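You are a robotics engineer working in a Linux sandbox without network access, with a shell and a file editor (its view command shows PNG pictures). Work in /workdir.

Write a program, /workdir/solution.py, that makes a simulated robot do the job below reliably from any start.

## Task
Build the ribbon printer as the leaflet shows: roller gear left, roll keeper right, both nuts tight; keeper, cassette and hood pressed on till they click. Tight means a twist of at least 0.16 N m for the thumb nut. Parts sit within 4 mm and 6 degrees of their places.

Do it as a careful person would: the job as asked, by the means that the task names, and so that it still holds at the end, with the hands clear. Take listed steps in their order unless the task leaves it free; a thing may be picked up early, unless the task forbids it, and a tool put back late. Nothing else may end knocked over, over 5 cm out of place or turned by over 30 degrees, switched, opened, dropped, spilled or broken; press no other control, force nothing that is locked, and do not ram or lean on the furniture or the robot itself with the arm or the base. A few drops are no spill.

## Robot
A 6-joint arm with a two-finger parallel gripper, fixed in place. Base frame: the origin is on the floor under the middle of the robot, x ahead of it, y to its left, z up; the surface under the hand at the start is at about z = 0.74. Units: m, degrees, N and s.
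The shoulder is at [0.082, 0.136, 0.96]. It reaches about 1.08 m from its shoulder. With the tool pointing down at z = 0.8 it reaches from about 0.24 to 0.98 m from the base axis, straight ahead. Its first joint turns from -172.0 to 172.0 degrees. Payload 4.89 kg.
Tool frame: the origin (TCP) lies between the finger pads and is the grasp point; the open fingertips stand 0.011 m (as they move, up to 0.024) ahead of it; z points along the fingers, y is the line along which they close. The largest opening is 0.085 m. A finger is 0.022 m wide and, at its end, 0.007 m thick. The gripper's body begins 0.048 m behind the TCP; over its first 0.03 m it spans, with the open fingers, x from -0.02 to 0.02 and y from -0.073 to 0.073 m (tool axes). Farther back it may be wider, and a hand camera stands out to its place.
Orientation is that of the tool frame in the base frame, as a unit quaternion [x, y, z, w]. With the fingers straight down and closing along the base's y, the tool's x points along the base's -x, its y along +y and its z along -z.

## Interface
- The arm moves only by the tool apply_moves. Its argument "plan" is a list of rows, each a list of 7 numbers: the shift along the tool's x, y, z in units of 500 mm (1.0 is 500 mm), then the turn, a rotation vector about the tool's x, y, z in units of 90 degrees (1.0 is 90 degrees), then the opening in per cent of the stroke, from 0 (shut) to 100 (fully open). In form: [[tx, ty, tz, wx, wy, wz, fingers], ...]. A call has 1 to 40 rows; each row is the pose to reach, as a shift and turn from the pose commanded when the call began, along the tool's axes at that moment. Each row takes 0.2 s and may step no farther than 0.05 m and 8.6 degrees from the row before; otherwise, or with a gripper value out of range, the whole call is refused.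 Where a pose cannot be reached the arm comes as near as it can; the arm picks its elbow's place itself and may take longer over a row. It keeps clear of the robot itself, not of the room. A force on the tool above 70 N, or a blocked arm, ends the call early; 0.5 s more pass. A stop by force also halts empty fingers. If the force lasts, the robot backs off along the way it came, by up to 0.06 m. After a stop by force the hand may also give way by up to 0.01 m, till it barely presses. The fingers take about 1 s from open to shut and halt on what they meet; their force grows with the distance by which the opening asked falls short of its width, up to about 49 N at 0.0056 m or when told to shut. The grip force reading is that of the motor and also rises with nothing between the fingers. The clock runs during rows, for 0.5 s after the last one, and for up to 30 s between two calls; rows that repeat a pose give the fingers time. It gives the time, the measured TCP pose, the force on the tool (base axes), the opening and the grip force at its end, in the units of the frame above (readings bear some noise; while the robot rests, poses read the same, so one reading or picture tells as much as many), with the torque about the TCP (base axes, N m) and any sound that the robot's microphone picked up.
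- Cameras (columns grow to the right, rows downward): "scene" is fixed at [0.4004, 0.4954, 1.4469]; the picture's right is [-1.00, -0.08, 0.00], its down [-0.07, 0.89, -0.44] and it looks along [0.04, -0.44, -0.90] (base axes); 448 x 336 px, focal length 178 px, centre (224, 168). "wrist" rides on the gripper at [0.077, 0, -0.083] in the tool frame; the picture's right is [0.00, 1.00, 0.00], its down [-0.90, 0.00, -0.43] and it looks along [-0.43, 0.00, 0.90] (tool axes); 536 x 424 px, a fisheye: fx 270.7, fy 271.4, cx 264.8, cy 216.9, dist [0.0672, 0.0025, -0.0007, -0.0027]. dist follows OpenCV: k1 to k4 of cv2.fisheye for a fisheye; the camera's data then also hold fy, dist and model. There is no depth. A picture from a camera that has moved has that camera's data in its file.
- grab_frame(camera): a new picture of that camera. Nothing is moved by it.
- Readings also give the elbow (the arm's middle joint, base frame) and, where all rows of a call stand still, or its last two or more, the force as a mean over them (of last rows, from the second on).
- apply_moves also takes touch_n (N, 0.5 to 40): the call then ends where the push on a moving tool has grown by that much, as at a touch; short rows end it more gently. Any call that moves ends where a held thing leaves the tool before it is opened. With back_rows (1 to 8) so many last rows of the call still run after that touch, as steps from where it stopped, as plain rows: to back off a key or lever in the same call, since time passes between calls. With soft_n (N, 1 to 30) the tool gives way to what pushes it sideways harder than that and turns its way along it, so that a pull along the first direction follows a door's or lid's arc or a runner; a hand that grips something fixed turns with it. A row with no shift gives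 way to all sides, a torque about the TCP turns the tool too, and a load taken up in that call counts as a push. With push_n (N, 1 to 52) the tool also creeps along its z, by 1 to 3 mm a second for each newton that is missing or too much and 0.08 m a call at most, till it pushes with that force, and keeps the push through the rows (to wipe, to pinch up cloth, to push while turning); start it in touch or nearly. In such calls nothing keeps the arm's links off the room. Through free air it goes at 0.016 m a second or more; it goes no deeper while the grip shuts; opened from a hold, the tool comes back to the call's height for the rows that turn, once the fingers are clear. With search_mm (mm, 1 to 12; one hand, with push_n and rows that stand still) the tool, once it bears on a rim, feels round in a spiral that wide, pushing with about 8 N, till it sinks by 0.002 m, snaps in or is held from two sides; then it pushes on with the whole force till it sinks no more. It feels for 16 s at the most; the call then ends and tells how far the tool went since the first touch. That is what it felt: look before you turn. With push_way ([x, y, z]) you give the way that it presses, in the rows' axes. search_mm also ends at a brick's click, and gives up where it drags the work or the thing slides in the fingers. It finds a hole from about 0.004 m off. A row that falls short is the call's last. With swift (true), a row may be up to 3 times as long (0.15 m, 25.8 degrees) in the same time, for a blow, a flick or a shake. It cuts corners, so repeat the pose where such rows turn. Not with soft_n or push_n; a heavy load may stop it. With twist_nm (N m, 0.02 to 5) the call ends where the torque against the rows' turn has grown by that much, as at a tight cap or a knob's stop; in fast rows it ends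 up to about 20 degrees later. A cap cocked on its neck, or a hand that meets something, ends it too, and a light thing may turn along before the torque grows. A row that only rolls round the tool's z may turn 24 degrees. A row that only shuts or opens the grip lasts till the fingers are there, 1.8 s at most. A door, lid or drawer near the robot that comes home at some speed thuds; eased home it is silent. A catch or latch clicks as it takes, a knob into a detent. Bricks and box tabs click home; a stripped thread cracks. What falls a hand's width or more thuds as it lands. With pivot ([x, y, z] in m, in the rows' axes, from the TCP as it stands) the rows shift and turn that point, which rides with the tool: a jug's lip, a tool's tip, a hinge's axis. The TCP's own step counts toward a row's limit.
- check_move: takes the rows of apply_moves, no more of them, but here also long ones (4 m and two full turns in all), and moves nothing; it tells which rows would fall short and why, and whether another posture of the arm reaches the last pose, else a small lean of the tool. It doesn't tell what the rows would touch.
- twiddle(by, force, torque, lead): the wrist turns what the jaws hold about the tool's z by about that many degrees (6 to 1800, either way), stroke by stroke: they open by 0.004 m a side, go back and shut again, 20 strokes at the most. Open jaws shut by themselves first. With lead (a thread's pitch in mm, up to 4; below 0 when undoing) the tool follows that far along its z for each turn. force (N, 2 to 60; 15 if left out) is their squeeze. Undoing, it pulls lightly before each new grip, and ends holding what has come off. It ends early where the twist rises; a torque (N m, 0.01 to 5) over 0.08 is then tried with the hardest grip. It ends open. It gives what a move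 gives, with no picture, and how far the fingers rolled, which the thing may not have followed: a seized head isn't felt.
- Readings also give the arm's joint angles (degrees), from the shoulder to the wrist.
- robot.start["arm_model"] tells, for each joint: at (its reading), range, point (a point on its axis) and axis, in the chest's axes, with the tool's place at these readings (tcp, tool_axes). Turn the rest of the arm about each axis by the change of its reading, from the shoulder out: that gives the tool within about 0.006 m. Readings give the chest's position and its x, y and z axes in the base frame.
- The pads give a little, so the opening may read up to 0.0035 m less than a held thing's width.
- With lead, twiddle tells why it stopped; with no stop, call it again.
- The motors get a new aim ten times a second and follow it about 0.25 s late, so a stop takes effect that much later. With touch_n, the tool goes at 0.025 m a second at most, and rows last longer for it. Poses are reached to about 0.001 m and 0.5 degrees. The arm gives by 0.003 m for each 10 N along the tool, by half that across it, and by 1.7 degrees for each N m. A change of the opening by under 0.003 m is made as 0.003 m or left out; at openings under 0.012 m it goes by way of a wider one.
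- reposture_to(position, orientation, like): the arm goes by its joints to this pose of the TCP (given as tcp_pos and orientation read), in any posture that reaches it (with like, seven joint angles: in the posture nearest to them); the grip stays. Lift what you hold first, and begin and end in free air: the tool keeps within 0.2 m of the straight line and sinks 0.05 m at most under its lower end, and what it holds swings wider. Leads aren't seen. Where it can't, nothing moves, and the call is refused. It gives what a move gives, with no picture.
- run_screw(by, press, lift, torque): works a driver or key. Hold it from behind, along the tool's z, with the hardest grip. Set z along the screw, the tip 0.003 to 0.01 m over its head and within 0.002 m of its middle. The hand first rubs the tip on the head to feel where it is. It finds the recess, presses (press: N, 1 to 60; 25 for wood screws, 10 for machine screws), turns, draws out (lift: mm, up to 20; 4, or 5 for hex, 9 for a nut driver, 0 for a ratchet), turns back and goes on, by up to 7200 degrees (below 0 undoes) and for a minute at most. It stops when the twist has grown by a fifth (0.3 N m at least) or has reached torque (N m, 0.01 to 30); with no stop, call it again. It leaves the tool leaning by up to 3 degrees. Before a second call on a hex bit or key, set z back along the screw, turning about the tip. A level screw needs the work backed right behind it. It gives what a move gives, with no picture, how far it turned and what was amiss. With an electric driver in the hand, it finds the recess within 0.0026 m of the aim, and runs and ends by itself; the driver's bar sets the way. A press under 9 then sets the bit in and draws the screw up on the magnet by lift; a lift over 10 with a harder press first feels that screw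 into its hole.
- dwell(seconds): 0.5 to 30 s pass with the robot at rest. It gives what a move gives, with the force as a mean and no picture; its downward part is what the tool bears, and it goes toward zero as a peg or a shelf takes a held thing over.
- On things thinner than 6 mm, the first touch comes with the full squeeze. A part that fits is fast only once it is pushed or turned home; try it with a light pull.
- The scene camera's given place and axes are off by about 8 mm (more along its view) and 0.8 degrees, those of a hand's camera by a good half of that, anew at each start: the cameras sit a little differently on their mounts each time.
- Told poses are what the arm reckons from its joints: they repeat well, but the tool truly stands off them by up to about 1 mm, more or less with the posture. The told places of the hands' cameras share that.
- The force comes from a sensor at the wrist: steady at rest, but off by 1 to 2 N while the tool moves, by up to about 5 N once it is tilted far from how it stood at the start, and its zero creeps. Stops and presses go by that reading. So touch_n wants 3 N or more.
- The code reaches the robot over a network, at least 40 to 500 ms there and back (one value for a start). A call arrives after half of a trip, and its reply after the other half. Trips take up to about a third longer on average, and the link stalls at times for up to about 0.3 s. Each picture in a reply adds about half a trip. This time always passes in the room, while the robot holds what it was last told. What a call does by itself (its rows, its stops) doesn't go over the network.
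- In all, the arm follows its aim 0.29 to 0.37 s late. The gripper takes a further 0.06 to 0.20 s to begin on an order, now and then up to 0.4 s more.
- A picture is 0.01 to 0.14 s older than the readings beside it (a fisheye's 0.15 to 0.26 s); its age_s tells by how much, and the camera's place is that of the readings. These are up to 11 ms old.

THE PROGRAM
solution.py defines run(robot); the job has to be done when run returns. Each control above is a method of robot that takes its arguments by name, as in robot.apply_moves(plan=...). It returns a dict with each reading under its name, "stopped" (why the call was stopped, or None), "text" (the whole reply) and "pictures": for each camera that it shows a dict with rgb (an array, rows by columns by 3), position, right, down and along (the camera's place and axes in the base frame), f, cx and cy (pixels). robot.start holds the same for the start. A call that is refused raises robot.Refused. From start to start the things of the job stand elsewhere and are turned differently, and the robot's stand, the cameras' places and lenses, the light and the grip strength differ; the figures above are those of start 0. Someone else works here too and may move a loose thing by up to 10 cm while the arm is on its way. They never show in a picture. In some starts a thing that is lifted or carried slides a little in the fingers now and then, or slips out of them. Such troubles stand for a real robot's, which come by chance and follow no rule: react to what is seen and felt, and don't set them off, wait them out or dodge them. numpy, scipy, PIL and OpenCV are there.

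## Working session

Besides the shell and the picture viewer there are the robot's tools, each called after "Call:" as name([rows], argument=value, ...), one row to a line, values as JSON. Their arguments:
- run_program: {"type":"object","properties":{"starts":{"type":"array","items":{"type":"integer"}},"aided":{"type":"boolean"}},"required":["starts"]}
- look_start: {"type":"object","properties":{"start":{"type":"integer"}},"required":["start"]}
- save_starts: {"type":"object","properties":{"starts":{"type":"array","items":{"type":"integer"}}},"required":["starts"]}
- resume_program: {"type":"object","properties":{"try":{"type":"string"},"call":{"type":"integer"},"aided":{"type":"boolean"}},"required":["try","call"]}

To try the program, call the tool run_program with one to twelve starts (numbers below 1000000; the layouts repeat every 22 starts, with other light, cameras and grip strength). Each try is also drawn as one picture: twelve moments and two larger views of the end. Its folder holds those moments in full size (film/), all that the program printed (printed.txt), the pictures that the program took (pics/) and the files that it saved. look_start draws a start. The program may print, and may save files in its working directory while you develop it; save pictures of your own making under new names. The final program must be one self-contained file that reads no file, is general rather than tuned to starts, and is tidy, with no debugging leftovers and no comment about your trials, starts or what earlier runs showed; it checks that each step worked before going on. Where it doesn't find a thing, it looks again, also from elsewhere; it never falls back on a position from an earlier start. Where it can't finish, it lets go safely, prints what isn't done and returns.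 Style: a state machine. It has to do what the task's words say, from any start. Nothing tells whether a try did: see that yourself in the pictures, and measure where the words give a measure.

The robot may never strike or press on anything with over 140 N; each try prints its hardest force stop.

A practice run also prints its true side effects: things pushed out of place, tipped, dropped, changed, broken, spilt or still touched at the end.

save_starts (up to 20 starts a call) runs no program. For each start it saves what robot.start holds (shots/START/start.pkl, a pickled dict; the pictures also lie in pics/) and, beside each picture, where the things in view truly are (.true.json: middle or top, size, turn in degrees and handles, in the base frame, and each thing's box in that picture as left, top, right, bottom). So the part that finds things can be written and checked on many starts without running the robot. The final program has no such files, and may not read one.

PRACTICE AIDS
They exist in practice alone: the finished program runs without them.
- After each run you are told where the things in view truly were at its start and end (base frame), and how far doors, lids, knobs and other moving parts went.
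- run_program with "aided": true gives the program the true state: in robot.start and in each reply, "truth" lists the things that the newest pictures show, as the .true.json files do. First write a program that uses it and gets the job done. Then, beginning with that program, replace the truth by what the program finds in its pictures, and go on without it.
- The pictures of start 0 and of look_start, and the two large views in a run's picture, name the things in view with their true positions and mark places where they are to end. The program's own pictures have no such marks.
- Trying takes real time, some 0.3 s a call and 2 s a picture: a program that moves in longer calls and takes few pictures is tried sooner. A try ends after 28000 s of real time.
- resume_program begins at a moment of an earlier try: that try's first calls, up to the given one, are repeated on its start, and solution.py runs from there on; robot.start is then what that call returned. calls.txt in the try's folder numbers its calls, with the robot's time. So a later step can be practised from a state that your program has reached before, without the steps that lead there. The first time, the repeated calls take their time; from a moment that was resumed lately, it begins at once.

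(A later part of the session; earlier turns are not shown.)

Call:
run_program(starts=[0,2,3,5,7,8,9,13,14,15,16,18], aided=true)

```text
start 0: the program crashed; ended at 0 s after 0 calls; force stops 0; side effects: none; picture: runs/008_start0/film.png
truly, at the start (base frame, m): printer body middle [0.805, 0.257, 0.774], turned -47.0 degrees; roll spindle middle [0.592, 0.354, 0.76], turned 136.0 degrees; blank label roll middle [0.684, 0.552, 0.764], turned -153.0 degrees; platen roller middle [0.594, 0.274, 0.759], turned -69.0 degrees; print head middle [0.66, 0.14, 0.745], turned -100.0 degrees; roll keeper middle [0.56, 0.495, 0.747], turned -99.0 degrees; ribbon cassette middle [0.687, 0.316, 0.756], turned 73.0 degrees; roll hood middle [0.981, 0.115, 0.764], turned -87.0 degrees; thumb nut middle [0.822, 0.053, 0.747], turned -63.0 degrees; thumb nut middle [0.719, -0.046, 0.747], turned -93.0 degrees; roller rest middle [0.595, 0.274, 0.751], turned -69.0 degrees
truly, at the end (base frame, m): printer body middle [0.805, 0.257, 0.774], turned -47.0 degrees; roll spindle middle [0.592, 0.354, 0.76], turned 136.0 degrees; blank label roll middle [0.684, 0.552, 0.764], turned -153.0 degrees; platen roller middle [0.594, 0.274, 0.759], turned -69.0 degrees; print head middle [0.66, 0.14, 0.745], turned -100.0 degrees; roll keeper middle [0.56, 0.495, 0.747], turned -99.0 degrees; ribbon cassette middle [0.687, 0.316, 0.756], turned 73.0 degrees; roll hood middle [0.981, 0.115, 0.764], turned -87.0 degrees; thumb nut middle [0.822, 0.053, 0.747], turned -63.0 degrees; thumb nut middle [0.719, -0.046, 0.747], turned -93.0 degrees; roller rest middle [0.595, 0.274, 0.751], turned -69.0 degrees
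Traceback (most recent call last):
  File "solution.py", line 221, in run
    ks.sort(key=lambda k:k*(1 if abs(ks[0])<abs(ks[-1]) else -1))
    ~~~~~~~^^^^^^^^^^^^^^^^^^^^^^^^^^^^^^^^^^^^^^^^^^^^^^^^^^^^^^
  File "solution.py", line 221, in <lambda>
    ks.sort(key=lambda k:k*(1 if abs(ks[0])<abs(ks[-1]) else -1))
                                     ~~^^^
IndexError: list index out of range

start 2: the program crashed; ended at 0 s after 0 calls; force stops 0; side effects: none; picture: runs/008_start2/film.png
truly, at the start (base frame, m): printer body middle [0.508, 0.478, 0.774], turned 9.0 degrees; roll spindle middle [0.549, 0.667, 0.792], turned 107.0 degrees; blank label roll middle [0.2, 0.67, 0.764], turned -54.0 degrees; platen roller middle [0.32, 0.489, 0.759], turned -29.0 degrees; print head middle [0.843, 0.664, 0.745], turned -61.0 degrees; roll keeper middle [0.2, 0.509, 0.747], turned 90.0 degrees; ribbon cassette middle [0.648, 0.332, 0.756], turned -100.0 degrees; roll hood middle [0.676, 0.628, 0.764], turned -78.0 degrees; thumb nut middle [0.722, 0.396, 0.747], turned 55.0 degrees; thumb nut middle [0.852, 0.527, 0.747], turned -91.0 degrees; roller rest middle [0.32, 0.489, 0.751], turned -29.0 degrees; spindle block middle [0.37, 0.66, 0.754], turned 0.0 degrees
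truly, at the end (base frame, m): printer body middle [0.508, 0.478, 0.774], turned 9.0 degrees; roll spindle middle [0.549, 0.667, 0.792], turned 107.0 degrees; blank label roll middle [0.2, 0.67, 0.764], turned -54.0 degrees; platen roller middle [0.32, 0.489, 0.759], turned -29.0 degrees; print head middle [0.843, 0.664, 0.745], turned -61.0 degrees; roll keeper middle [0.2, 0.509, 0.747], turned 90.0 degrees; ribbon cassette middle [0.648, 0.332, 0.756], turned -100.0 degrees; roll hood middle [0.676, 0.628, 0.764], turned -78.0 degrees; thumb nut middle [0.722, 0.396, 0.747], turned 55.0 degrees; thumb nut middle [0.852, 0.527, 0.747], turned -91.0 degrees; roller rest middle [0.32, 0.489, 0.751], turned -29.0 degrees; spindle block middle [0.37, 0.66, 0.754], turned 0.0 degrees
Traceback (most recent call last):
  File "solution.py", line 221, in run
    ks.sort(key=lambda k:k*(1 if abs(ks[0])<abs(ks[-1]) else -1))
    ~~~~~~~^^^^^^^^^^^^^^^^^^^^^^^^^^^^^^^^^^^^^^^^^^^^^^^^^^^^^^
  File "solution.py", line 221, in <lambda>
    ks.sort(key=lambda k:k*(1 if abs(ks[0])<abs(ks[-1]) else -1))
                                     ~~^^^
IndexError: list index out of range

start 3: the program crashed; ended at 0 s after 0 calls; force stops 0; side effects: none; picture: runs/008_start3/film.png
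truly, at the start (base frame, m): printer body middle [0.629, -0.074, 0.774], turned 84.0 degrees; roll spindle middle [0.878, 0.073, 0.77], turned -82.0 degrees; blank label roll middle [0.892, 0.223, 0.764], turned -178.0 degrees; platen roller middle [0.638, 0.078, 0.759], turned -111.0 degrees; print head middle [0.484, -0.234, 0.745], turned -132.0 degrees; roll keeper middle [0.685, 0.25, 0.747], turned 107.0 degrees; ribbon cassette middle [0.823, -0.405, 0.756], turned 166.0 degrees; roll hood middle [0.803, -0.224, 0.764], turned -89.0 degrees; thumb nut middle [0.651, -0.225, 0.747], turned 56.0 degrees; thumb nut middle [0.821, -0.324, 0.747], turned 161.0 degrees; roller rest middle [0.638, 0.077, 0.751], turned -111.0 degrees; spindle block middle [0.76, 0.092, 0.754], turned -85.0 degrees; receipt wad middle [0.622, -0.54, 0.746], turned -92.0 degrees
truly, at the end (base frame, m): printer body middle [0.629, -0.074, 0.774], turned 84.0 degrees; roll spindle middle [0.878, 0.073, 0.77], turned -82.0 degrees; blank label roll middle [0.892, 0.223, 0.764], turned -178.0 degrees; platen roller middle [0.638, 0.078, 0.759], turned -111.0 degrees; print head middle [0.484, -0.234, 0.745], turned -132.0 degrees; roll keeper middle [0.685, 0.25, 0.747], turned 107.0 degrees; ribbon cassette middle [0.823, -0.405, 0.756], turned 166.0 degrees; roll hood middle [0.803, -0.224, 0.764], turned -89.0 degrees; thumb nut middle [0.651, -0.225, 0.747], turned 56.0 degrees; thumb nut middle [0.821, -0.324, 0.747], turned 161.0 degrees; roller rest middle [0.638, 0.077, 0.751], turned -111.0 degrees; spindle block middle [0.76, 0.092, 0.754], turned -85.0 degrees; receipt wad middle [0.622, -0.54, 0.746], turned -92.0 degrees
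Traceback (most recent call last):
  File "solution.py", line 221, in run
    ks.sort(key=lambda k:k*(1 if abs(ks[0])<abs(ks[-1]) else -1))
    ~~~~~~~^^^^^^^^^^^^^^^^^^^^^^^^^^^^^^^^^^^^^^^^^^^^^^^^^^^^^^
  File "solution.py", line 221, in <lambda>
    ks.sort(key=lambda k:k*(1 if abs(ks[0])<abs(ks[-1]) else -1))
                                     ~~^^^
IndexError: list index out of range

start 5: the program crashed; ended at 0 s after 0 calls; force stops 0; side effects: none; picture: runs/008_start5/film.png
truly, at the start (base frame, m): printer body middle [0.824, -0.012, 0.774], turned -37.0 degrees; roll spindle middle [0.813, 0.246, 0.776], turned 79.0 degrees; blank label roll middle [0.731, 0.28, 0.764], turned -34.0 degrees; platen roller middle [0.632, 0.067, 0.759], turned -38.0 degrees; print head middle [0.588, -0.007, 0.745], turned 162.0 degrees; roll keeper middle [0.587, 0.217, 0.747], turned -140.0 degrees; ribbon cassette middle [1.066, -0.227, 0.756], turned -91.0 degrees; roll hood middle [0.961, -0.104, 0.764], turned -48.0 degrees; thumb nut middle [0.877, -0.257, 0.747], turned -63.0 degrees; thumb nut middle [0.663, -0.314, 0.747], turned 120.0 degrees
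truly, at the end (base frame, m): printer body middle [0.824, -0.012, 0.774], turned -37.0 degrees; roll spindle middle [0.813, 0.246, 0.776], turned 79.0 degrees; blank label roll middle [0.731, 0.28, 0.764], turned -34.0 degrees; platen roller middle [0.632, 0.067, 0.759], turned -38.0 degrees; print head middle [0.588, -0.007, 0.745], turned 162.0 degrees; roll keeper middle [0.587, 0.217, 0.747], turned -140.0 degrees; ribbon cassette middle [1.066, -0.227, 0.756], turned -91.0 degrees; roll hood middle [0.961, -0.104, 0.764], turned -48.0 degrees; thumb nut middle [0.877, -0.257, 0.747], turned -63.0 degrees; thumb nut middle [0.663, -0.314, 0.747], turned 120.0 degrees
Traceback (most recent call last):
  File "solution.py", line 221, in run
    ks.sort(key=lambda k:k*(1 if abs(ks[0])<abs(ks[-1]) else -1))
    ~~~~~~~^^^^^^^^^^^^^^^^^^^^^^^^^^^^^^^^^^^^^^^^^^^^^^^^^^^^^^
  File "solution.py", line 221, in <lambda>
    ks.sort(key=lambda k:k*(1 if abs(ks[0])<abs(ks[-1]) else -1))
                                     ~~^^^
IndexError: list index out of range

start 7: the program crashed; ended at 0 s after 0 calls; force stops 0; side effects: none; picture: runs/008_start7/film.png
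truly, at the start (base frame, m): printer body middle [0.529, 0.648, 0.774], turned -176.0 degrees; roll spindle middle [0.572, 0.437, 0.792], turned 126.0 degrees; blank label roll middle [0.259, 0.587, 0.764], turned 106.0 degrees; platen roller middle [0.356, 0.457, 0.759], turned -23.0 degrees; print head middle [0.666, 0.275, 0.745], turned -26.0 degrees; roll keeper middle [0.183, 0.493, 0.747], turned -7.0 degrees; ribbon cassette middle [0.843, 0.579, 0.756], turned 9.0 degrees; roll hood middle [0.738, 0.679, 0.764], turned 1.0 degrees; thumb nut middle [0.66, 0.446, 0.747], turned -14.0 degrees; thumb nut middle [0.802, 0.485, 0.747], turned -63.0 degrees; roller rest middle [0.356, 0.458, 0.751], turned -23.0 degrees
truly, at the end (base frame, m): printer body middle [0.529, 0.648, 0.774], turned -176.0 degrees; roll spindle middle [0.572, 0.437, 0.792], turned 126.0 degrees; blank label roll middle [0.259, 0.587, 0.764], turned 106.0 degrees; platen roller middle [0.356, 0.457, 0.759], turned -23.0 degrees; print head middle [0.666, 0.275, 0.745], turned -26.0 degrees; roll keeper middle [0.183, 0.493, 0.747], turned -7.0 degrees; ribbon cassette middle [0.843, 0.579, 0.756], turned 9.0 degrees; roll hood middle [0.738, 0.679, 0.764], turned 1.0 degrees; thumb nut middle [0.66, 0.446, 0.747], turned -14.0 degrees; thumb nut middle [0.802, 0.485, 0.747], turned -63.0 degrees; roller rest middle [0.356, 0.458, 0.751], turned -23.0 degrees
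Traceback (most recent call last):
  File "solution.py", line 221, in run
    ks.sort(key=lambda k:k*(1 if abs(ks[0])<abs(ks[-1]) else -1))
    ~~~~~~~^^^^^^^^^^^^^^^^^^^^^^^^^^^^^^^^^^^^^^^^^^^^^^^^^^^^^^
  File "solution.py", line 221, in <lambda>
    ks.sort(key=lambda k:k*(1 if abs(ks[0])<abs(ks[-1]) else -1))
                                     ~~^^^
IndexError: list index out of range

start 8: the program crashed; ended at 0 s after 0 calls; force stops 0; side effects: none; picture: runs/008_start8/film.png
truly, at the start (base frame, m): printer body middle [0.647, 0.383, 0.774], turned 81.0 degrees; roll spindle middle [0.621, 0.655, 0.777], turned -16.0 degrees; blank label roll middle [0.374, 0.59, 0.764], turned -103.0 degrees; platen roller middle [0.428, 0.487, 0.759], turned 6.0 degrees; print head middle [0.895, 0.535, 0.745], turned 96.0 degrees; roll keeper middle [0.369, 0.373, 0.747], turned -7.0 degrees; ribbon cassette middle [0.916, 0.253, 0.756], turned 6.0 degrees; roll hood middle [0.751, 0.547, 0.764], turned -82.0 degrees; thumb nut middle [0.886, 0.42, 0.747], turned 83.0 degrees; roller rest middle [0.428, 0.487, 0.751], turned 6.0 degrees; spindle block middle [0.588, 0.549, 0.754], turned 3.0 degrees
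truly, at the end (base frame, m): printer body middle [0.647, 0.383, 0.774], turned 81.0 degrees; roll spindle middle [0.621, 0.655, 0.777], turned -16.0 degrees; blank label roll middle [0.374, 0.59, 0.764], turned -103.0 degrees; platen roller middle [0.428, 0.487, 0.759], turned 6.0 degrees; print head middle [0.895, 0.535, 0.745], turned 96.0 degrees; roll keeper middle [0.369, 0.373, 0.747], turned -7.0 degrees; ribbon cassette middle [0.916, 0.253, 0.756], turned 6.0 degrees; roll hood middle [0.751, 0.547, 0.764], turned -82.0 degrees; thumb nut middle [0.886, 0.42, 0.747], turned 83.0 degrees; roller rest middle [0.428, 0.487, 0.751], turned 6.0 degrees; spindle block middle [0.588, 0.549, 0.754], turned 3.0 degrees
Traceback (most recent call last):
  File "solution.py", line 221, in run
    ks.sort(key=lambda k:k*(1 if abs(ks[0])<abs(ks[-1]) else -1))
    ~~~~~~~^^^^^^^^^^^^^^^^^^^^^^^^^^^^^^^^^^^^^^^^^^^^^^^^^^^^^^
  File "solution.py", line 221, in <lambda>
    ks.sort(key=lambda k:k*(1 if abs(ks[0])<abs(ks[-1]) else -1))
                                     ~~^^^
IndexError: list index out of range

start 9: the program crashed; ended at 0 s after 0 calls; force stops 0; side effects: none; picture: runs/008_start9/film.png
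truly, at the start (base frame, m): printer body middle [0.771, -0.306, 0.774], turned -95.0 degrees; roll spindle middle [0.715, -0.187, 0.792], turned 8.0 degrees; blank label roll middle [0.837, 0.004, 0.764], turned -86.0 degrees; platen roller middle [0.627, -0.092, 0.759], turned -100.0 degrees; print head middle [0.549, -0.244, 0.745], turned -124.0 degrees; roll keeper middle [0.68, 0.046, 0.747], turned -13.0 degrees; ribbon cassette middle [0.587, -0.499, 0.756], turned 154.0 degrees; roll hood middle [0.825, -0.474, 0.764], turned -77.0 degrees; thumb nut middle [0.589, -0.34, 0.747], turned 176.0 degrees; thumb nut middle [0.429, -0.475, 0.747], turned 25.0 degrees; roller rest middle [0.627, -0.092, 0.751], turned -100.0 degrees
truly, at the end (base frame, m): printer body middle [0.771, -0.306, 0.774], turned -95.0 degrees; roll spindle middle [0.715, -0.187, 0.792], turned 8.0 degrees; blank label roll middle [0.837, 0.004, 0.764], turned -86.0 degrees; platen roller middle [0.627, -0.092, 0.759], turned -100.0 degrees; print head middle [0.549, -0.244, 0.745], turned -124.0 degrees; roll keeper middle [0.68, 0.046, 0.747], turned -13.0 degrees; ribbon cassette middle [0.587, -0.499, 0.756], turned 154.0 degrees; roll hood middle [0.825, -0.474, 0.764], turned -77.0 degrees; thumb nut middle [0.589, -0.34, 0.747], turned 176.0 degrees; thumb nut middle [0.429, -0.475, 0.747], turned 25.0 degrees; roller rest middle [0.627, -0.092, 0.751], turned -100.0 degrees
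Traceback (most recent call last):
  File "solution.py", line 221, in run
    ks.sort(key=lambda k:k*(1 if abs(ks[0])<abs(ks[-1]) else -1))
    ~~~~~~~^^^^^^^^^^^^^^^^^^^^^^^^^^^^^^^^^^^^^^^^^^^^^^^^^^^^^^
  File "solution.py", line 221, in <lambda>
    ks.sort(key=lambda k:k*(1 if abs(ks[0])<abs(ks[-1]) else -1))
                                     ~~^^^
IndexError: list index out of range

start 13: the program crashed; ended at 0 s after 0 calls; force stops 0; side effects: none; picture: runs/008_start13/film.png
truly, at the start (base frame, m): printer body middle [0.646, 0.561, 0.774], turned -99.0 degrees; roll spindle middle [0.523, 0.602, 0.779], turned 115.0 degrees; blank label roll middle [0.303, 0.602, 0.764], turned 125.0 degrees; platen roller middle [0.417, 0.402, 0.759], turned 22.0 degrees; print head middle [0.68, 0.382, 0.745], turned -94.0 degrees; roll keeper middle [0.284, 0.442, 0.747], turned 77.0 degrees; ribbon cassette middle [0.838, 0.476, 0.756], turned 81.0 degrees; roll hood middle [0.864, 0.601, 0.764], turned 176.0 degrees; thumb nut middle [0.79, 0.251, 0.747], turned -52.0 degrees; thumb nut middle [0.832, 0.309, 0.747], turned 156.0 degrees; roller rest middle [0.417, 0.402, 0.751], turned 22.0 degrees; spindle block middle [0.427, 0.563, 0.754], turned 12.0 degrees; leaflet middle [0.517, 0.798, 0.873], turned 6.0 degrees
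truly, at the end (base frame, m): printer body middle [0.646, 0.561, 0.774], turned -99.0 degrees; roll spindle middle [0.523, 0.602, 0.779], turned 115.0 degrees; blank label roll middle [0.303, 0.602, 0.764], turned 125.0 degrees; platen roller middle [0.417, 0.402, 0.759], turned 22.0 degrees; print head middle [0.68, 0.382, 0.745], turned -94.0 degrees; roll keeper middle [0.284, 0.442, 0.747], turned 77.0 degrees; ribbon cassette middle [0.838, 0.476, 0.756], turned 81.0 degrees; roll hood middle [0.864, 0.601, 0.764], turned 176.0 degrees; thumb nut middle [0.79, 0.251, 0.747], turned -52.0 degrees; thumb nut middle [0.832, 0.309, 0.747], turned 156.0 degrees; roller rest middle [0.417, 0.402, 0.751], turned 22.0 degrees; spindle block middle [0.427, 0.563, 0.754], turned 12.0 degrees; leaflet middle [0.517, 0.798, 0.873], turned 6.0 degrees
Traceback (most recent call last):
  File "solution.py", line 221, in run
    ks.sort(key=lambda k:k*(1 if abs(ks[0])<abs(ks[-1]) else -1))
    ~~~~~~~^^^^^^^^^^^^^^^^^^^^^^^^^^^^^^^^^^^^^^^^^^^^^^^^^^^^^^
  File "solution.py", line 221, in <lambda>
    ks.sort(key=lambda k:k*(1 if abs(ks[0])<abs(ks[-1]) else -1))
                                     ~~^^^
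IndexError: list index out of range

start 14: the program crashed; ended at 0 s after 0 calls; force stops 0; side effects: none; picture: runs/008_start14/film.png
truly, at the start (base frame, m): printer body middle [0.319, -0.683, 0.774], turned 45.0 degrees; roll spindle middle [0.622, -0.483, 0.792], turned -2.0 degrees; blank label roll middle [0.665, -0.601, 0.764], turned 91.0 degrees; platen roller middle [0.399, -0.507, 0.759], turned -130.0 degrees; print head middle [0.222, -0.869, 0.745], turned -42.0 degrees; roll keeper middle [0.45, -0.566, 0.747], turned 52.0 degrees; ribbon cassette middle [0.217, -0.534, 0.756], turned -120.0 degrees; roll hood middle [0.135, -0.95, 0.764], turned -109.0 degrees; thumb nut middle [0.121, -0.722, 0.747], turned -26.0 degrees; thumb nut middle [-0.006, -0.702, 0.747], turned 53.0 degrees; roller rest middle [0.4, -0.507, 0.751], turned -130.0 degrees
truly, at the end (base frame, m): printer body middle [0.319, -0.683, 0.774], turned 45.0 degrees; roll spindle middle [0.622, -0.483, 0.792], turned -2.0 degrees; blank label roll middle [0.665, -0.601, 0.764], turned 91.0 degrees; platen roller middle [0.399, -0.507, 0.759], turned -130.0 degrees; print head middle [0.222, -0.869, 0.745], turned -42.0 degrees; roll keeper middle [0.45, -0.566, 0.747], turned 52.0 degrees; ribbon cassette middle [0.217, -0.534, 0.756], turned -120.0 degrees; roll hood middle [0.135, -0.95, 0.764], turned -109.0 degrees; thumb nut middle [0.121, -0.722, 0.747], turned -26.0 degrees; thumb nut middle [-0.006, -0.702, 0.747], turned 53.0 degrees; roller rest middle [0.4, -0.507, 0.751], turned -130.0 degrees
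Traceback (most recent call last):
  File "solution.py", line 221, in run
    ks.sort(key=lambda k:k*(1 if abs(ks[0])<abs(ks[-1]) else -1))
    ~~~~~~~^^^^^^^^^^^^^^^^^^^^^^^^^^^^^^^^^^^^^^^^^^^^^^^^^^^^^^
  File "solution.py", line 221, in <lambda>
    ks.sort(key=lambda k:k*(1 if abs(ks[0])<abs(ks[-1]) else -1))
                                     ~~^^^
IndexError: list index out of range

start 15: the program crashed; ended at 0 s after 0 calls; force stops 0; side effects: none; picture: runs/008_start15/film.png
truly, at the start (base frame, m): printer body middle [0.557, 0.508, 0.774], turned 5.0 degrees; roll spindle middle [0.284, 0.715, 0.792], turned 41.0 degrees; blank label roll middle [0.331, 0.584, 0.764], turned -96.0 degrees; platen roller middle [0.408, 0.39, 0.759], turned 12.0 degrees; print head middle [0.59, 0.303, 0.745], turned -55.0 degrees; roll keeper middle [0.309, 0.491, 0.747], turned -142.0 degrees; ribbon cassette middle [0.89, 0.626, 0.756], turned 84.0 degrees; roll hood middle [0.714, 0.421, 0.764], turned 88.0 degrees; thumb nut middle [0.694, 0.527, 0.747], turned 97.0 degrees; roller rest middle [0.408, 0.39, 0.751], turned 12.0 degrees
truly, at the end (base frame, m): printer body middle [0.557, 0.508, 0.774], turned 5.0 degrees; roll spindle middle [0.284, 0.715, 0.792], turned 41.0 degrees; blank label roll middle [0.331, 0.584, 0.764], turned -96.0 degrees; platen roller middle [0.408, 0.39, 0.759], turned 12.0 degrees; print head middle [0.59, 0.303, 0.745], turned -55.0 degrees; roll keeper middle [0.309, 0.491, 0.747], turned -142.0 degrees; ribbon cassette middle [0.89, 0.626, 0.756], turned 84.0 degrees; roll hood middle [0.714, 0.421, 0.764], turned 88.0 degrees; thumb nut middle [0.694, 0.527, 0.747], turned 97.0 degrees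; roller rest middle [0.408, 0.39, 0.751], turned 12.0 degrees
Traceback (most recent call last):
  File "solution.py", line 221, in run
    ks.sort(key=lambda k:k*(1 if abs(ks[0])<abs(ks[-1]) else -1))
    ~~~~~~~^^^^^^^^^^^^^^^^^^^^^^^^^^^^^^^^^^^^^^^^^^^^^^^^^^^^^^
  File "solution.py", line 221, in <lambda>
    ks.sort(key=lambda k:k*(1 if abs(ks[0])<abs(ks[-1]) else -1))
                                     ~~^^^
IndexError: list index out of range

start 16: the program crashed; ended at 0 s after 0 calls; force stops 0; side effects: none; picture: runs/008_start16/film.png
truly, at the start (base frame, m): printer body middle [0.546, 0.592, 0.774], turned 25.0 degrees; roll spindle middle [0.293, 0.724, 0.76], turned 180.0 degrees; blank label roll middle [0.231, 0.801, 0.764], turned -41.0 degrees; platen roller middle [0.36, 0.454, 0.759], turned 0.0 degrees; print head middle [0.46, 0.391, 0.745], turned 0.0 degrees; roll keeper middle [0.212, 0.673, 0.747], turned 83.0 degrees; ribbon cassette middle [0.748, 0.565, 0.756], turned 12.0 degrees; roll hood middle [0.727, 0.684, 0.764], turned 172.0 degrees; thumb nut middle [0.675, 0.478, 0.747], turned -85.0 degrees; thumb nut middle [0.706, 0.334, 0.747], turned -5.0 degrees; roller rest middle [0.36, 0.455, 0.751], turned 0.0 degrees; spindle block middle [0.352, 0.59, 0.754], turned 30.0 degrees
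truly, at the end (base frame, m): printer body middle [0.546, 0.592, 0.774], turned 25.0 degrees; roll spindle middle [0.293, 0.724, 0.76], turned 180.0 degrees; blank label roll middle [0.231, 0.801, 0.764], turned -41.0 degrees; platen roller middle [0.36, 0.454, 0.759], turned 0.0 degrees; print head middle [0.46, 0.391, 0.745], turned 0.0 degrees; roll keeper middle [0.212, 0.673, 0.747], turned 83.0 degrees; ribbon cassette middle [0.748, 0.565, 0.756], turned 12.0 degrees; roll hood middle [0.727, 0.684, 0.764], turned 172.0 degrees; thumb nut middle [0.675, 0.478, 0.747], turned -85.0 degrees; thumb nut middle [0.706, 0.334, 0.747], turned -5.0 degrees; roller rest middle [0.36, 0.455, 0.751], turned 0.0 degrees; spindle block middle [0.352, 0.59, 0.754], turned 30.0 degrees
Traceback (most recent call last):
  File "solution.py", line 221, in run
    ks.sort(key=lambda k:k*(1 if abs(ks[0])<abs(ks[-1]) else -1))
    ~~~~~~~^^^^^^^^^^^^^^^^^^^^^^^^^^^^^^^^^^^^^^^^^^^^^^^^^^^^^^
  File "solution.py", line 221, in <lambda>
    ks.sort(key=lambda k:k*(1 if abs(ks[0])<abs(ks[-1]) else -1))
                                     ~~^^^
IndexError: list index out of range

start 18: the program crashed; ended at 0 s after 0 calls; force stops 0; side effects: none; picture: runs/008_start18/film.png
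truly, at the start (base frame, m): printer body middle [0.65, 0.254, 0.774], turned -157.0 degrees; roll spindle middle [0.447, 0.489, 0.796], turned 9.0 degrees; blank label roll middle [0.338, 0.606, 0.764], turned 157.0 degrees; platen roller middle [0.452, 0.3, 0.759], turned 20.0 degrees; print head middle [0.579, 0.464, 0.745], turned 135.0 degrees; roll keeper middle [0.31, 0.426, 0.747], turned -92.0 degrees; ribbon cassette middle [0.927, 0.427, 0.756], turned 36.0 degrees; roll hood middle [0.8, 0.488, 0.764], turned -155.0 degrees; thumb nut middle [0.827, 0.336, 0.747], turned 56.0 degrees; spindle block middle [0.447, 0.489, 0.754], turned 9.0 degrees; roller rest middle [0.452, 0.3, 0.751], turned 20.0 degrees; leaflet middle [0.634, 0.719, 0.873], turned -1.0 degrees
truly, at the end (base frame, m): printer body middle [0.65, 0.254, 0.774], turned -157.0 degrees; roll spindle middle [0.447, 0.489, 0.796], turned 9.0 degrees; blank label roll middle [0.338, 0.606, 0.764], turned 157.0 degrees; platen roller middle [0.452, 0.3, 0.759], turned 20.0 degrees; print head middle [0.579, 0.464, 0.745], turned 135.0 degrees; roll keeper middle [0.31, 0.426, 0.747], turned -92.0 degrees; ribbon cassette middle [0.927, 0.427, 0.756], turned 36.0 degrees; roll hood middle [0.8, 0.488, 0.764], turned -155.0 degrees; thumb nut middle [0.827, 0.336, 0.747], turned 56.0 degrees; spindle block middle [0.447, 0.489, 0.754], turned 9.0 degrees; roller rest middle [0.452, 0.3, 0.751], turned 20.0 degrees; leaflet middle [0.634, 0.719, 0.873], turned -1.0 degrees
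Traceback (most recent call last):
  File "solution.py", line 221, in run
    ks.sort(key=lambda k:k*(1 if abs(ks[0])<abs(ks[-1]) else -1))
    ~~~~~~~^^^^^^^^^^^^^^^^^^^^^^^^^^^^^^^^^^^^^^^^^^^^^^^^^^^^^^
  File "solution.py", line 221, in <lambda>
    ks.sort(key=lambda k:k*(1 if abs(ks[0])<abs(ks[-1]) else -1))
                                     ~~^^^
IndexError: list index out of range
```

```bash
ls /workdir/runs
```

```text
002_start1
004_start13
005_start1
006_start1
007_start22
008_start0
008_start13
008_start14
008_start15
008_start16
008_start18
008_start2
008_start3
008_start5
008_start7
008_start8
008_start9
```

```bash
cd /workdir && ls . dev tools runs out | head -120 && cat dev/a_head.py dev/b_kin.py dev/c_solid.py
```

```text
.:
dev
out
pics
runs
shots
solution.py
start0
tools

dev:
a_head.py
b_kin.py
c_solid.py
ex1.py
ex2.py
ex3.py
ex4.py
ex5.py
lib0.py
x_arm.py

out:
a.png
b.png
body.pkl
c.png
m_scene0.png
m_scene1.png
m_wrist0.png
m_wrist1.png

runs:
002_start1
004_start13
005_start1
006_start1
007_start22
008_start0
008_start13
008_start14
008_start15
008_start16
008_start18
008_start2
008_start3
008_start5
008_start7
008_start8
008_start9

tools:
ba.py
dims.py
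geo.py
list.py
mont.py
quiet.txt
t_kin.py
import itertools
import math

import cv2
import numpy as np
from scipy import ndimage, optimize
from scipy.spatial.transform import Rotation

MM = 1e-3
UP = np.array([0.0, 0.0, 1.0])


# ---------------------------------------------------------------- geometry

def vec(*values):
    return np.array(values, float)


def unit(v):
    v = np.asarray(v, float)
    return v / (np.linalg.norm(v) + 1e-12)


def heading(degrees):
    return vec(math.cos(math.radians(degrees)), math.sin(math.radians(degrees)), 0)


def bearing(v):
    return math.degrees(math.atan2(v[1], v[0]))


def wrap(degrees, period=360.0):
    return (degrees + period / 2) % period - period / 2


def angle_between(a, b):
    return math.degrees(math.acos(np.clip(unit(a) @ unit(b), -1, 1)))


def rotation(rotvec):
    return cv2.Rodrigues(np.asarray(rotvec, float))[0]


def turn(axis, degrees):
    return rotation(unit(axis) * math.radians(degrees))


def rotvec_of(R):
    return Rotation.from_matrix(R).as_rotvec()


def pose(R=None, p=(0, 0, 0)):
    T = np.eye(4)
    if R is not None:
        T[:3, :3] = R
    T[:3, 3] = p
    return T


def inverse(T):
    return pose(T[:3, :3].T, -T[:3, :3].T @ T[:3, 3])


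def apply(T, points):
    return np.asarray(points, float) @ T[:3, :3].T + T[:3, 3]


def shifted(T, offset):
    return pose(T[:3, :3], T[:3, 3] + offset)


def flat_pose(p, yaw):
    return pose(turn(UP, yaw), p)


def tool_axes(along, closing):
    """Tool orientation from the way the fingers point and the line on which they close."""
    z = unit(along)
    y = unit(closing - z * (z @ closing))
    return np.column_stack([np.cross(y, z), y, z])


def tool_down(camera_side):
    """Fingers straight down, with the hand camera standing out toward this bearing."""
    return tool_axes(-UP, heading(camera_side - 90))


# ---------------------------------------------------------------- the arm

class Kinematics:
    """Closed-form model of the arm (three parallel joints and an offset wrist), in its start posture."""

    def __init__(self, start):
        model = start["arm_model"]
        chest = pose(np.array(start["chest axes"]).T, start["chest position"])
        self.used = [i for i, a in enumerate(model["axis"]) if np.linalg.norm(a) > 0.5]
        self.q0 = np.array(model["at"])[self.used]
        self.range = np.array(model["range"])[self.used]
        self.points = apply(chest, model["point"])[self.used]
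        self.axes = np.array([unit(chest[:3, :3] @ model["axis"][i]) for i in self.used])
        self.tool0 = chest @ pose(Rotation.from_matrix(np.array(model["tool_axes"]).T).as_matrix(), model["tcp"])
        self.base = self.points[0]
        side = self.axes[1]
        out = np.cross(side, UP)
        plane = np.array([[(p - self.base) @ out, p[2]] for p in self.points])
        self.shoulder = plane[1]
        self.upper = np.linalg.norm(plane[2] - plane[1])
        self.fore = np.linalg.norm(plane[3] - plane[2])
        self.hand = (self.tool0[:3, 3] - self.points[4]) @ self.tool0[:3, 2]
        wrist = self.tool0[:3, 3] - self.hand * self.tool0[:3, 2]
        self.offset = (wrist - self.base) @ side
        self.link = (wrist - self.points[3]) @ unit(np.cross(self.tool0[:3, 2], side))
        self.zero = self._angles(self.tool0)
        self.sense = np.sign([self.axes[0] @ UP, 1, self.axes[2] @ side, self.axes[3] @ side,
                              self.axes[4] @ np.cross(side, self.tool0[:3, 2]), self.axes[5] @ self.tool0[:3, 2]])

    def _angles(self, T):
        z = T[:3, 2]
        wrist = T[:3, 3] - self.hand * z
        arm = wrist - self.base
        radius = math.hypot(arm[0], arm[1])
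        if radius < abs(self.offset) + 0.08:
            return None
        pan = bearing(arm) - math.degrees(math.asin(self.offset / radius))
        out, side = heading(pan), heading(pan + 90)
        link = unit(np.cross(z, side))
        joint = wrist - self.link * link
        d = vec((joint - self.base) @ out, joint[2]) - self.shoulder
        bend = (d @ d - self.upper ** 2 - self.fore ** 2) / (2 * self.upper * self.fore)
        if abs(bend) >= 1:
            return None
        elbow = math.acos(bend)
        lift = math.atan2(d[0], d[1]) - math.atan2(self.fore * math.sin(elbow), self.upper + self.fore * bend)
        pitch = math.atan2(link @ out, link[2]) - lift - elbow
        roll = math.atan2(np.cross(link, T[:3, 0]) @ z, link @ T[:3, 0])
        return vec(pan, *np.degrees([lift, elbow, pitch]), angle_between(side, z), math.degrees(roll))

    def joints(self, T):
        """Joint angles that give this tool pose, or None."""
        angles = self._angles(T)
        if angles is None:
            return None
        middle = self.range.mean(axis=1)
        return middle + wrap(self.q0 + self.sense * (angles - self.zero) - middle)

    def margin(self, T):
        """Degrees left to the nearest joint limit or singular posture (below 0: out of reach)."""
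        q = self.joints(T)
        if q is None:
            return -90.0
        limits = min((q - self.range[:, 0]).min(), (self.range[:, 1] - q).min())
        return min(limits, abs(wrap(q[4], 180)) - 15, q[2] - 8)

    def links(self, q):
        """The tool pose and a point on each joint's axis at these joint angles."""
        T, points = np.eye(4), []
        for axis, point, change in zip(self.axes, self.points, q - self.q0):
            points.append(apply(T, point))
            R = turn(axis, change)
            T = T @ pose(R, point - R @ point)
        return T @ self.tool0, np.array(points)


# ---------------------------------------------------------------- shapes

class Solid:
    """A part made of boxes and of rods along its z axis. Sizes are given in millimetres."""

    def __init__(self, *pieces):
        self.pieces = list(pieces)
        self.paints = np.array([p[0] for p in pieces] + ["none"])
        self.round = np.array([p[1] for p in pieces])
        self.middle = np.array([p[2] for p in pieces]) * MM
        self.half = np.array([p[3] for p in pieces]) * MM
        self.low = (self.middle - self.half).min(axis=0)
        self.high = (self.middle + self.half).max(axis=0)

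    def distance(self, points):
        """Signed distance of points (in the part's frame) from the part."""
        d = np.abs(points[:, None, :] - self.middle)
        gap = d - self.half
        gap[:, self.round, 0] = np.hypot(d[:, self.round, 0], d[:, self.round, 1]) - self.half[self.round, 0]
        gap[:, self.round, 1] = -1.0
        return (np.linalg.norm(np.maximum(gap, 0), axis=2) + np.minimum(gap.max(axis=2), 0)).min(axis=1)

    def cast(self, eye, rays):
        """For each ray from the eye: how far it runs, the piece it meets (-1 for none) and the face."""
        o = (eye - self.middle)[None]
        d = np.where(np.abs(rays) < 1e-9, 1e-9, rays)[:, None, :]
        a, b = (-self.half - o) / d, (self.half - o) / d
        near, far = np.minimum(a, b), np.maximum(a, b)
        if self.round.any():
            o2, d2 = o[:, self.round, :2], d[:, :, :2]
            qa, qb = (d2 ** 2).sum(2), (o2 * d2).sum(2)
            root = qb ** 2 - qa * ((o2 ** 2).sum(2) - self.half[self.round, 0] ** 2)
            width = np.where(root > 0, np.sqrt(np.abs(root)), -1.0)
            near[:, self.round, :2] = ((-qb - width) / qa)[..., None]
            far[:, self.round, :2] = ((-qb + width) / qa)[..., None]
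        enter = near.max(axis=2)
        enter[(enter > far.min(axis=2)) | (enter < 0)] = np.inf
        piece, rows = enter.argmin(axis=1), np.arange(len(rays))
        length = enter[rows, piece]
        return length, np.where(np.isfinite(length), piece, -1), near[rows, piece].argmax(axis=1)

    def outline(self, eye, step):
        """Points, with their tangents, on all the edges that could show from the eye."""
        points, tangents = [], []

        def line(a, b):
            length = np.linalg.norm(b - a)
            n = int(length / step)
            if n >= 2:
                points.append(a + (b - a) * ((np.arange(n - 1) + 1.0) / n)[:, None])
                tangents.append(np.tile((b - a) / length, (n - 1, 1)))

        for is_round, middle, half in zip(self.round, self.middle, self.half):
            e = eye - middle
            ends = [np.sign(e[2])] if half[2] < 0.2 * MM else [-1, 1]
            if is_round:
                n = max(10, int(2 * math.pi * half[0] / step))
                angle = (np.arange(n) + 0.5) * 2 * math.pi / n
                out = np.column_stack([np.cos(angle), np.sin(angle), np.zeros(n)])
                for end in ends:
                    shown = (out @ e > half[0]) | (end * e[2] > half[2])
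                    points.append(middle + out[shown] * half[0] + UP * end * half[2])
                    tangents.append(np.cross(UP, out[shown]))
                if math.hypot(e[0], e[1]) > half[0]:
                    spread = math.degrees(math.acos(half[0] / math.hypot(e[0], e[1])))
                    for side in (-spread, spread):
                        foot = middle + heading(bearing(e) + side) * half[0]
                        line(foot - UP * half[2], foot + UP * half[2])
                continue
            for i, j, k in ((0, 1, 2), (1, 0, 2), (2, 0, 1)):
                for sj, sk in itertools.product((-1, 1), ends if k == 2 else (-1, 1)):
                    if sj * e[j] > half[j] or sk * e[k] > half[k]:
                        a = np.zeros(3)
                        a[i], a[j], a[k] = -1, sj, sk
                        b = a.copy()
                        b[i] = 1
                        line(middle + a * half, middle + b * half)
        return np.vstack(points), np.vstack(tangents)

    def edges(self, eye, step):
        """The edges that do show: points, tangents and the paint on their left and right."""
        points, tangents = self.outline(eye, step)
        sight = points - eye
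        across = np.cross(sight, tangents)
        size = np.linalg.norm(across, axis=1, keepdims=True)
        across *= 0.15 * MM / (size + 1e-12)
        (l1, p1, f1), (l2, p2, f2) = self.cast(eye, sight + across), self.cast(eye, sight - across)
        depth = np.linalg.norm(sight, axis=1)
        l1, l2 = np.minimum(l1, 9.0), np.minimum(l2, 9.0)
        seen = ((np.maximum(l1, l2) - 1) * depth > -2 * MM) & ((np.minimum(l1, l2) - 1) * depth > -8 * MM)
        differs = (self.paints[p1] != self.paints[p2]) | (f1 != f2) | (np.abs(l1 - l2) * depth > 3 * MM)
        keep = seen & differs & (np.maximum(p1, p2) >= 0) & (size[:, 0] > 0.25 * depth)
        return points[keep], tangents[keep], self.paints[p1[keep]], self.paints[p2[keep]]


def box(paint, x, y, z):
    spans = np.sort([x, y, z], axis=1)
    return paint, False, spans.mean(axis=1), (spans[:, 1] - spans[:, 0]) / 2


def rod(paint, radius, z, x=0.0, y=0.0):
    return paint, True, vec(x, y, (z[0] + z[1]) / 2), vec(radius, radius, abs(z[1] - z[0]) / 2)


def spot(paint, radius, z, x=0.0, y=0.0, proud=0.05):
    return rod(paint, radius, (z - abs(proud), z + abs(proud)), x, y)
```

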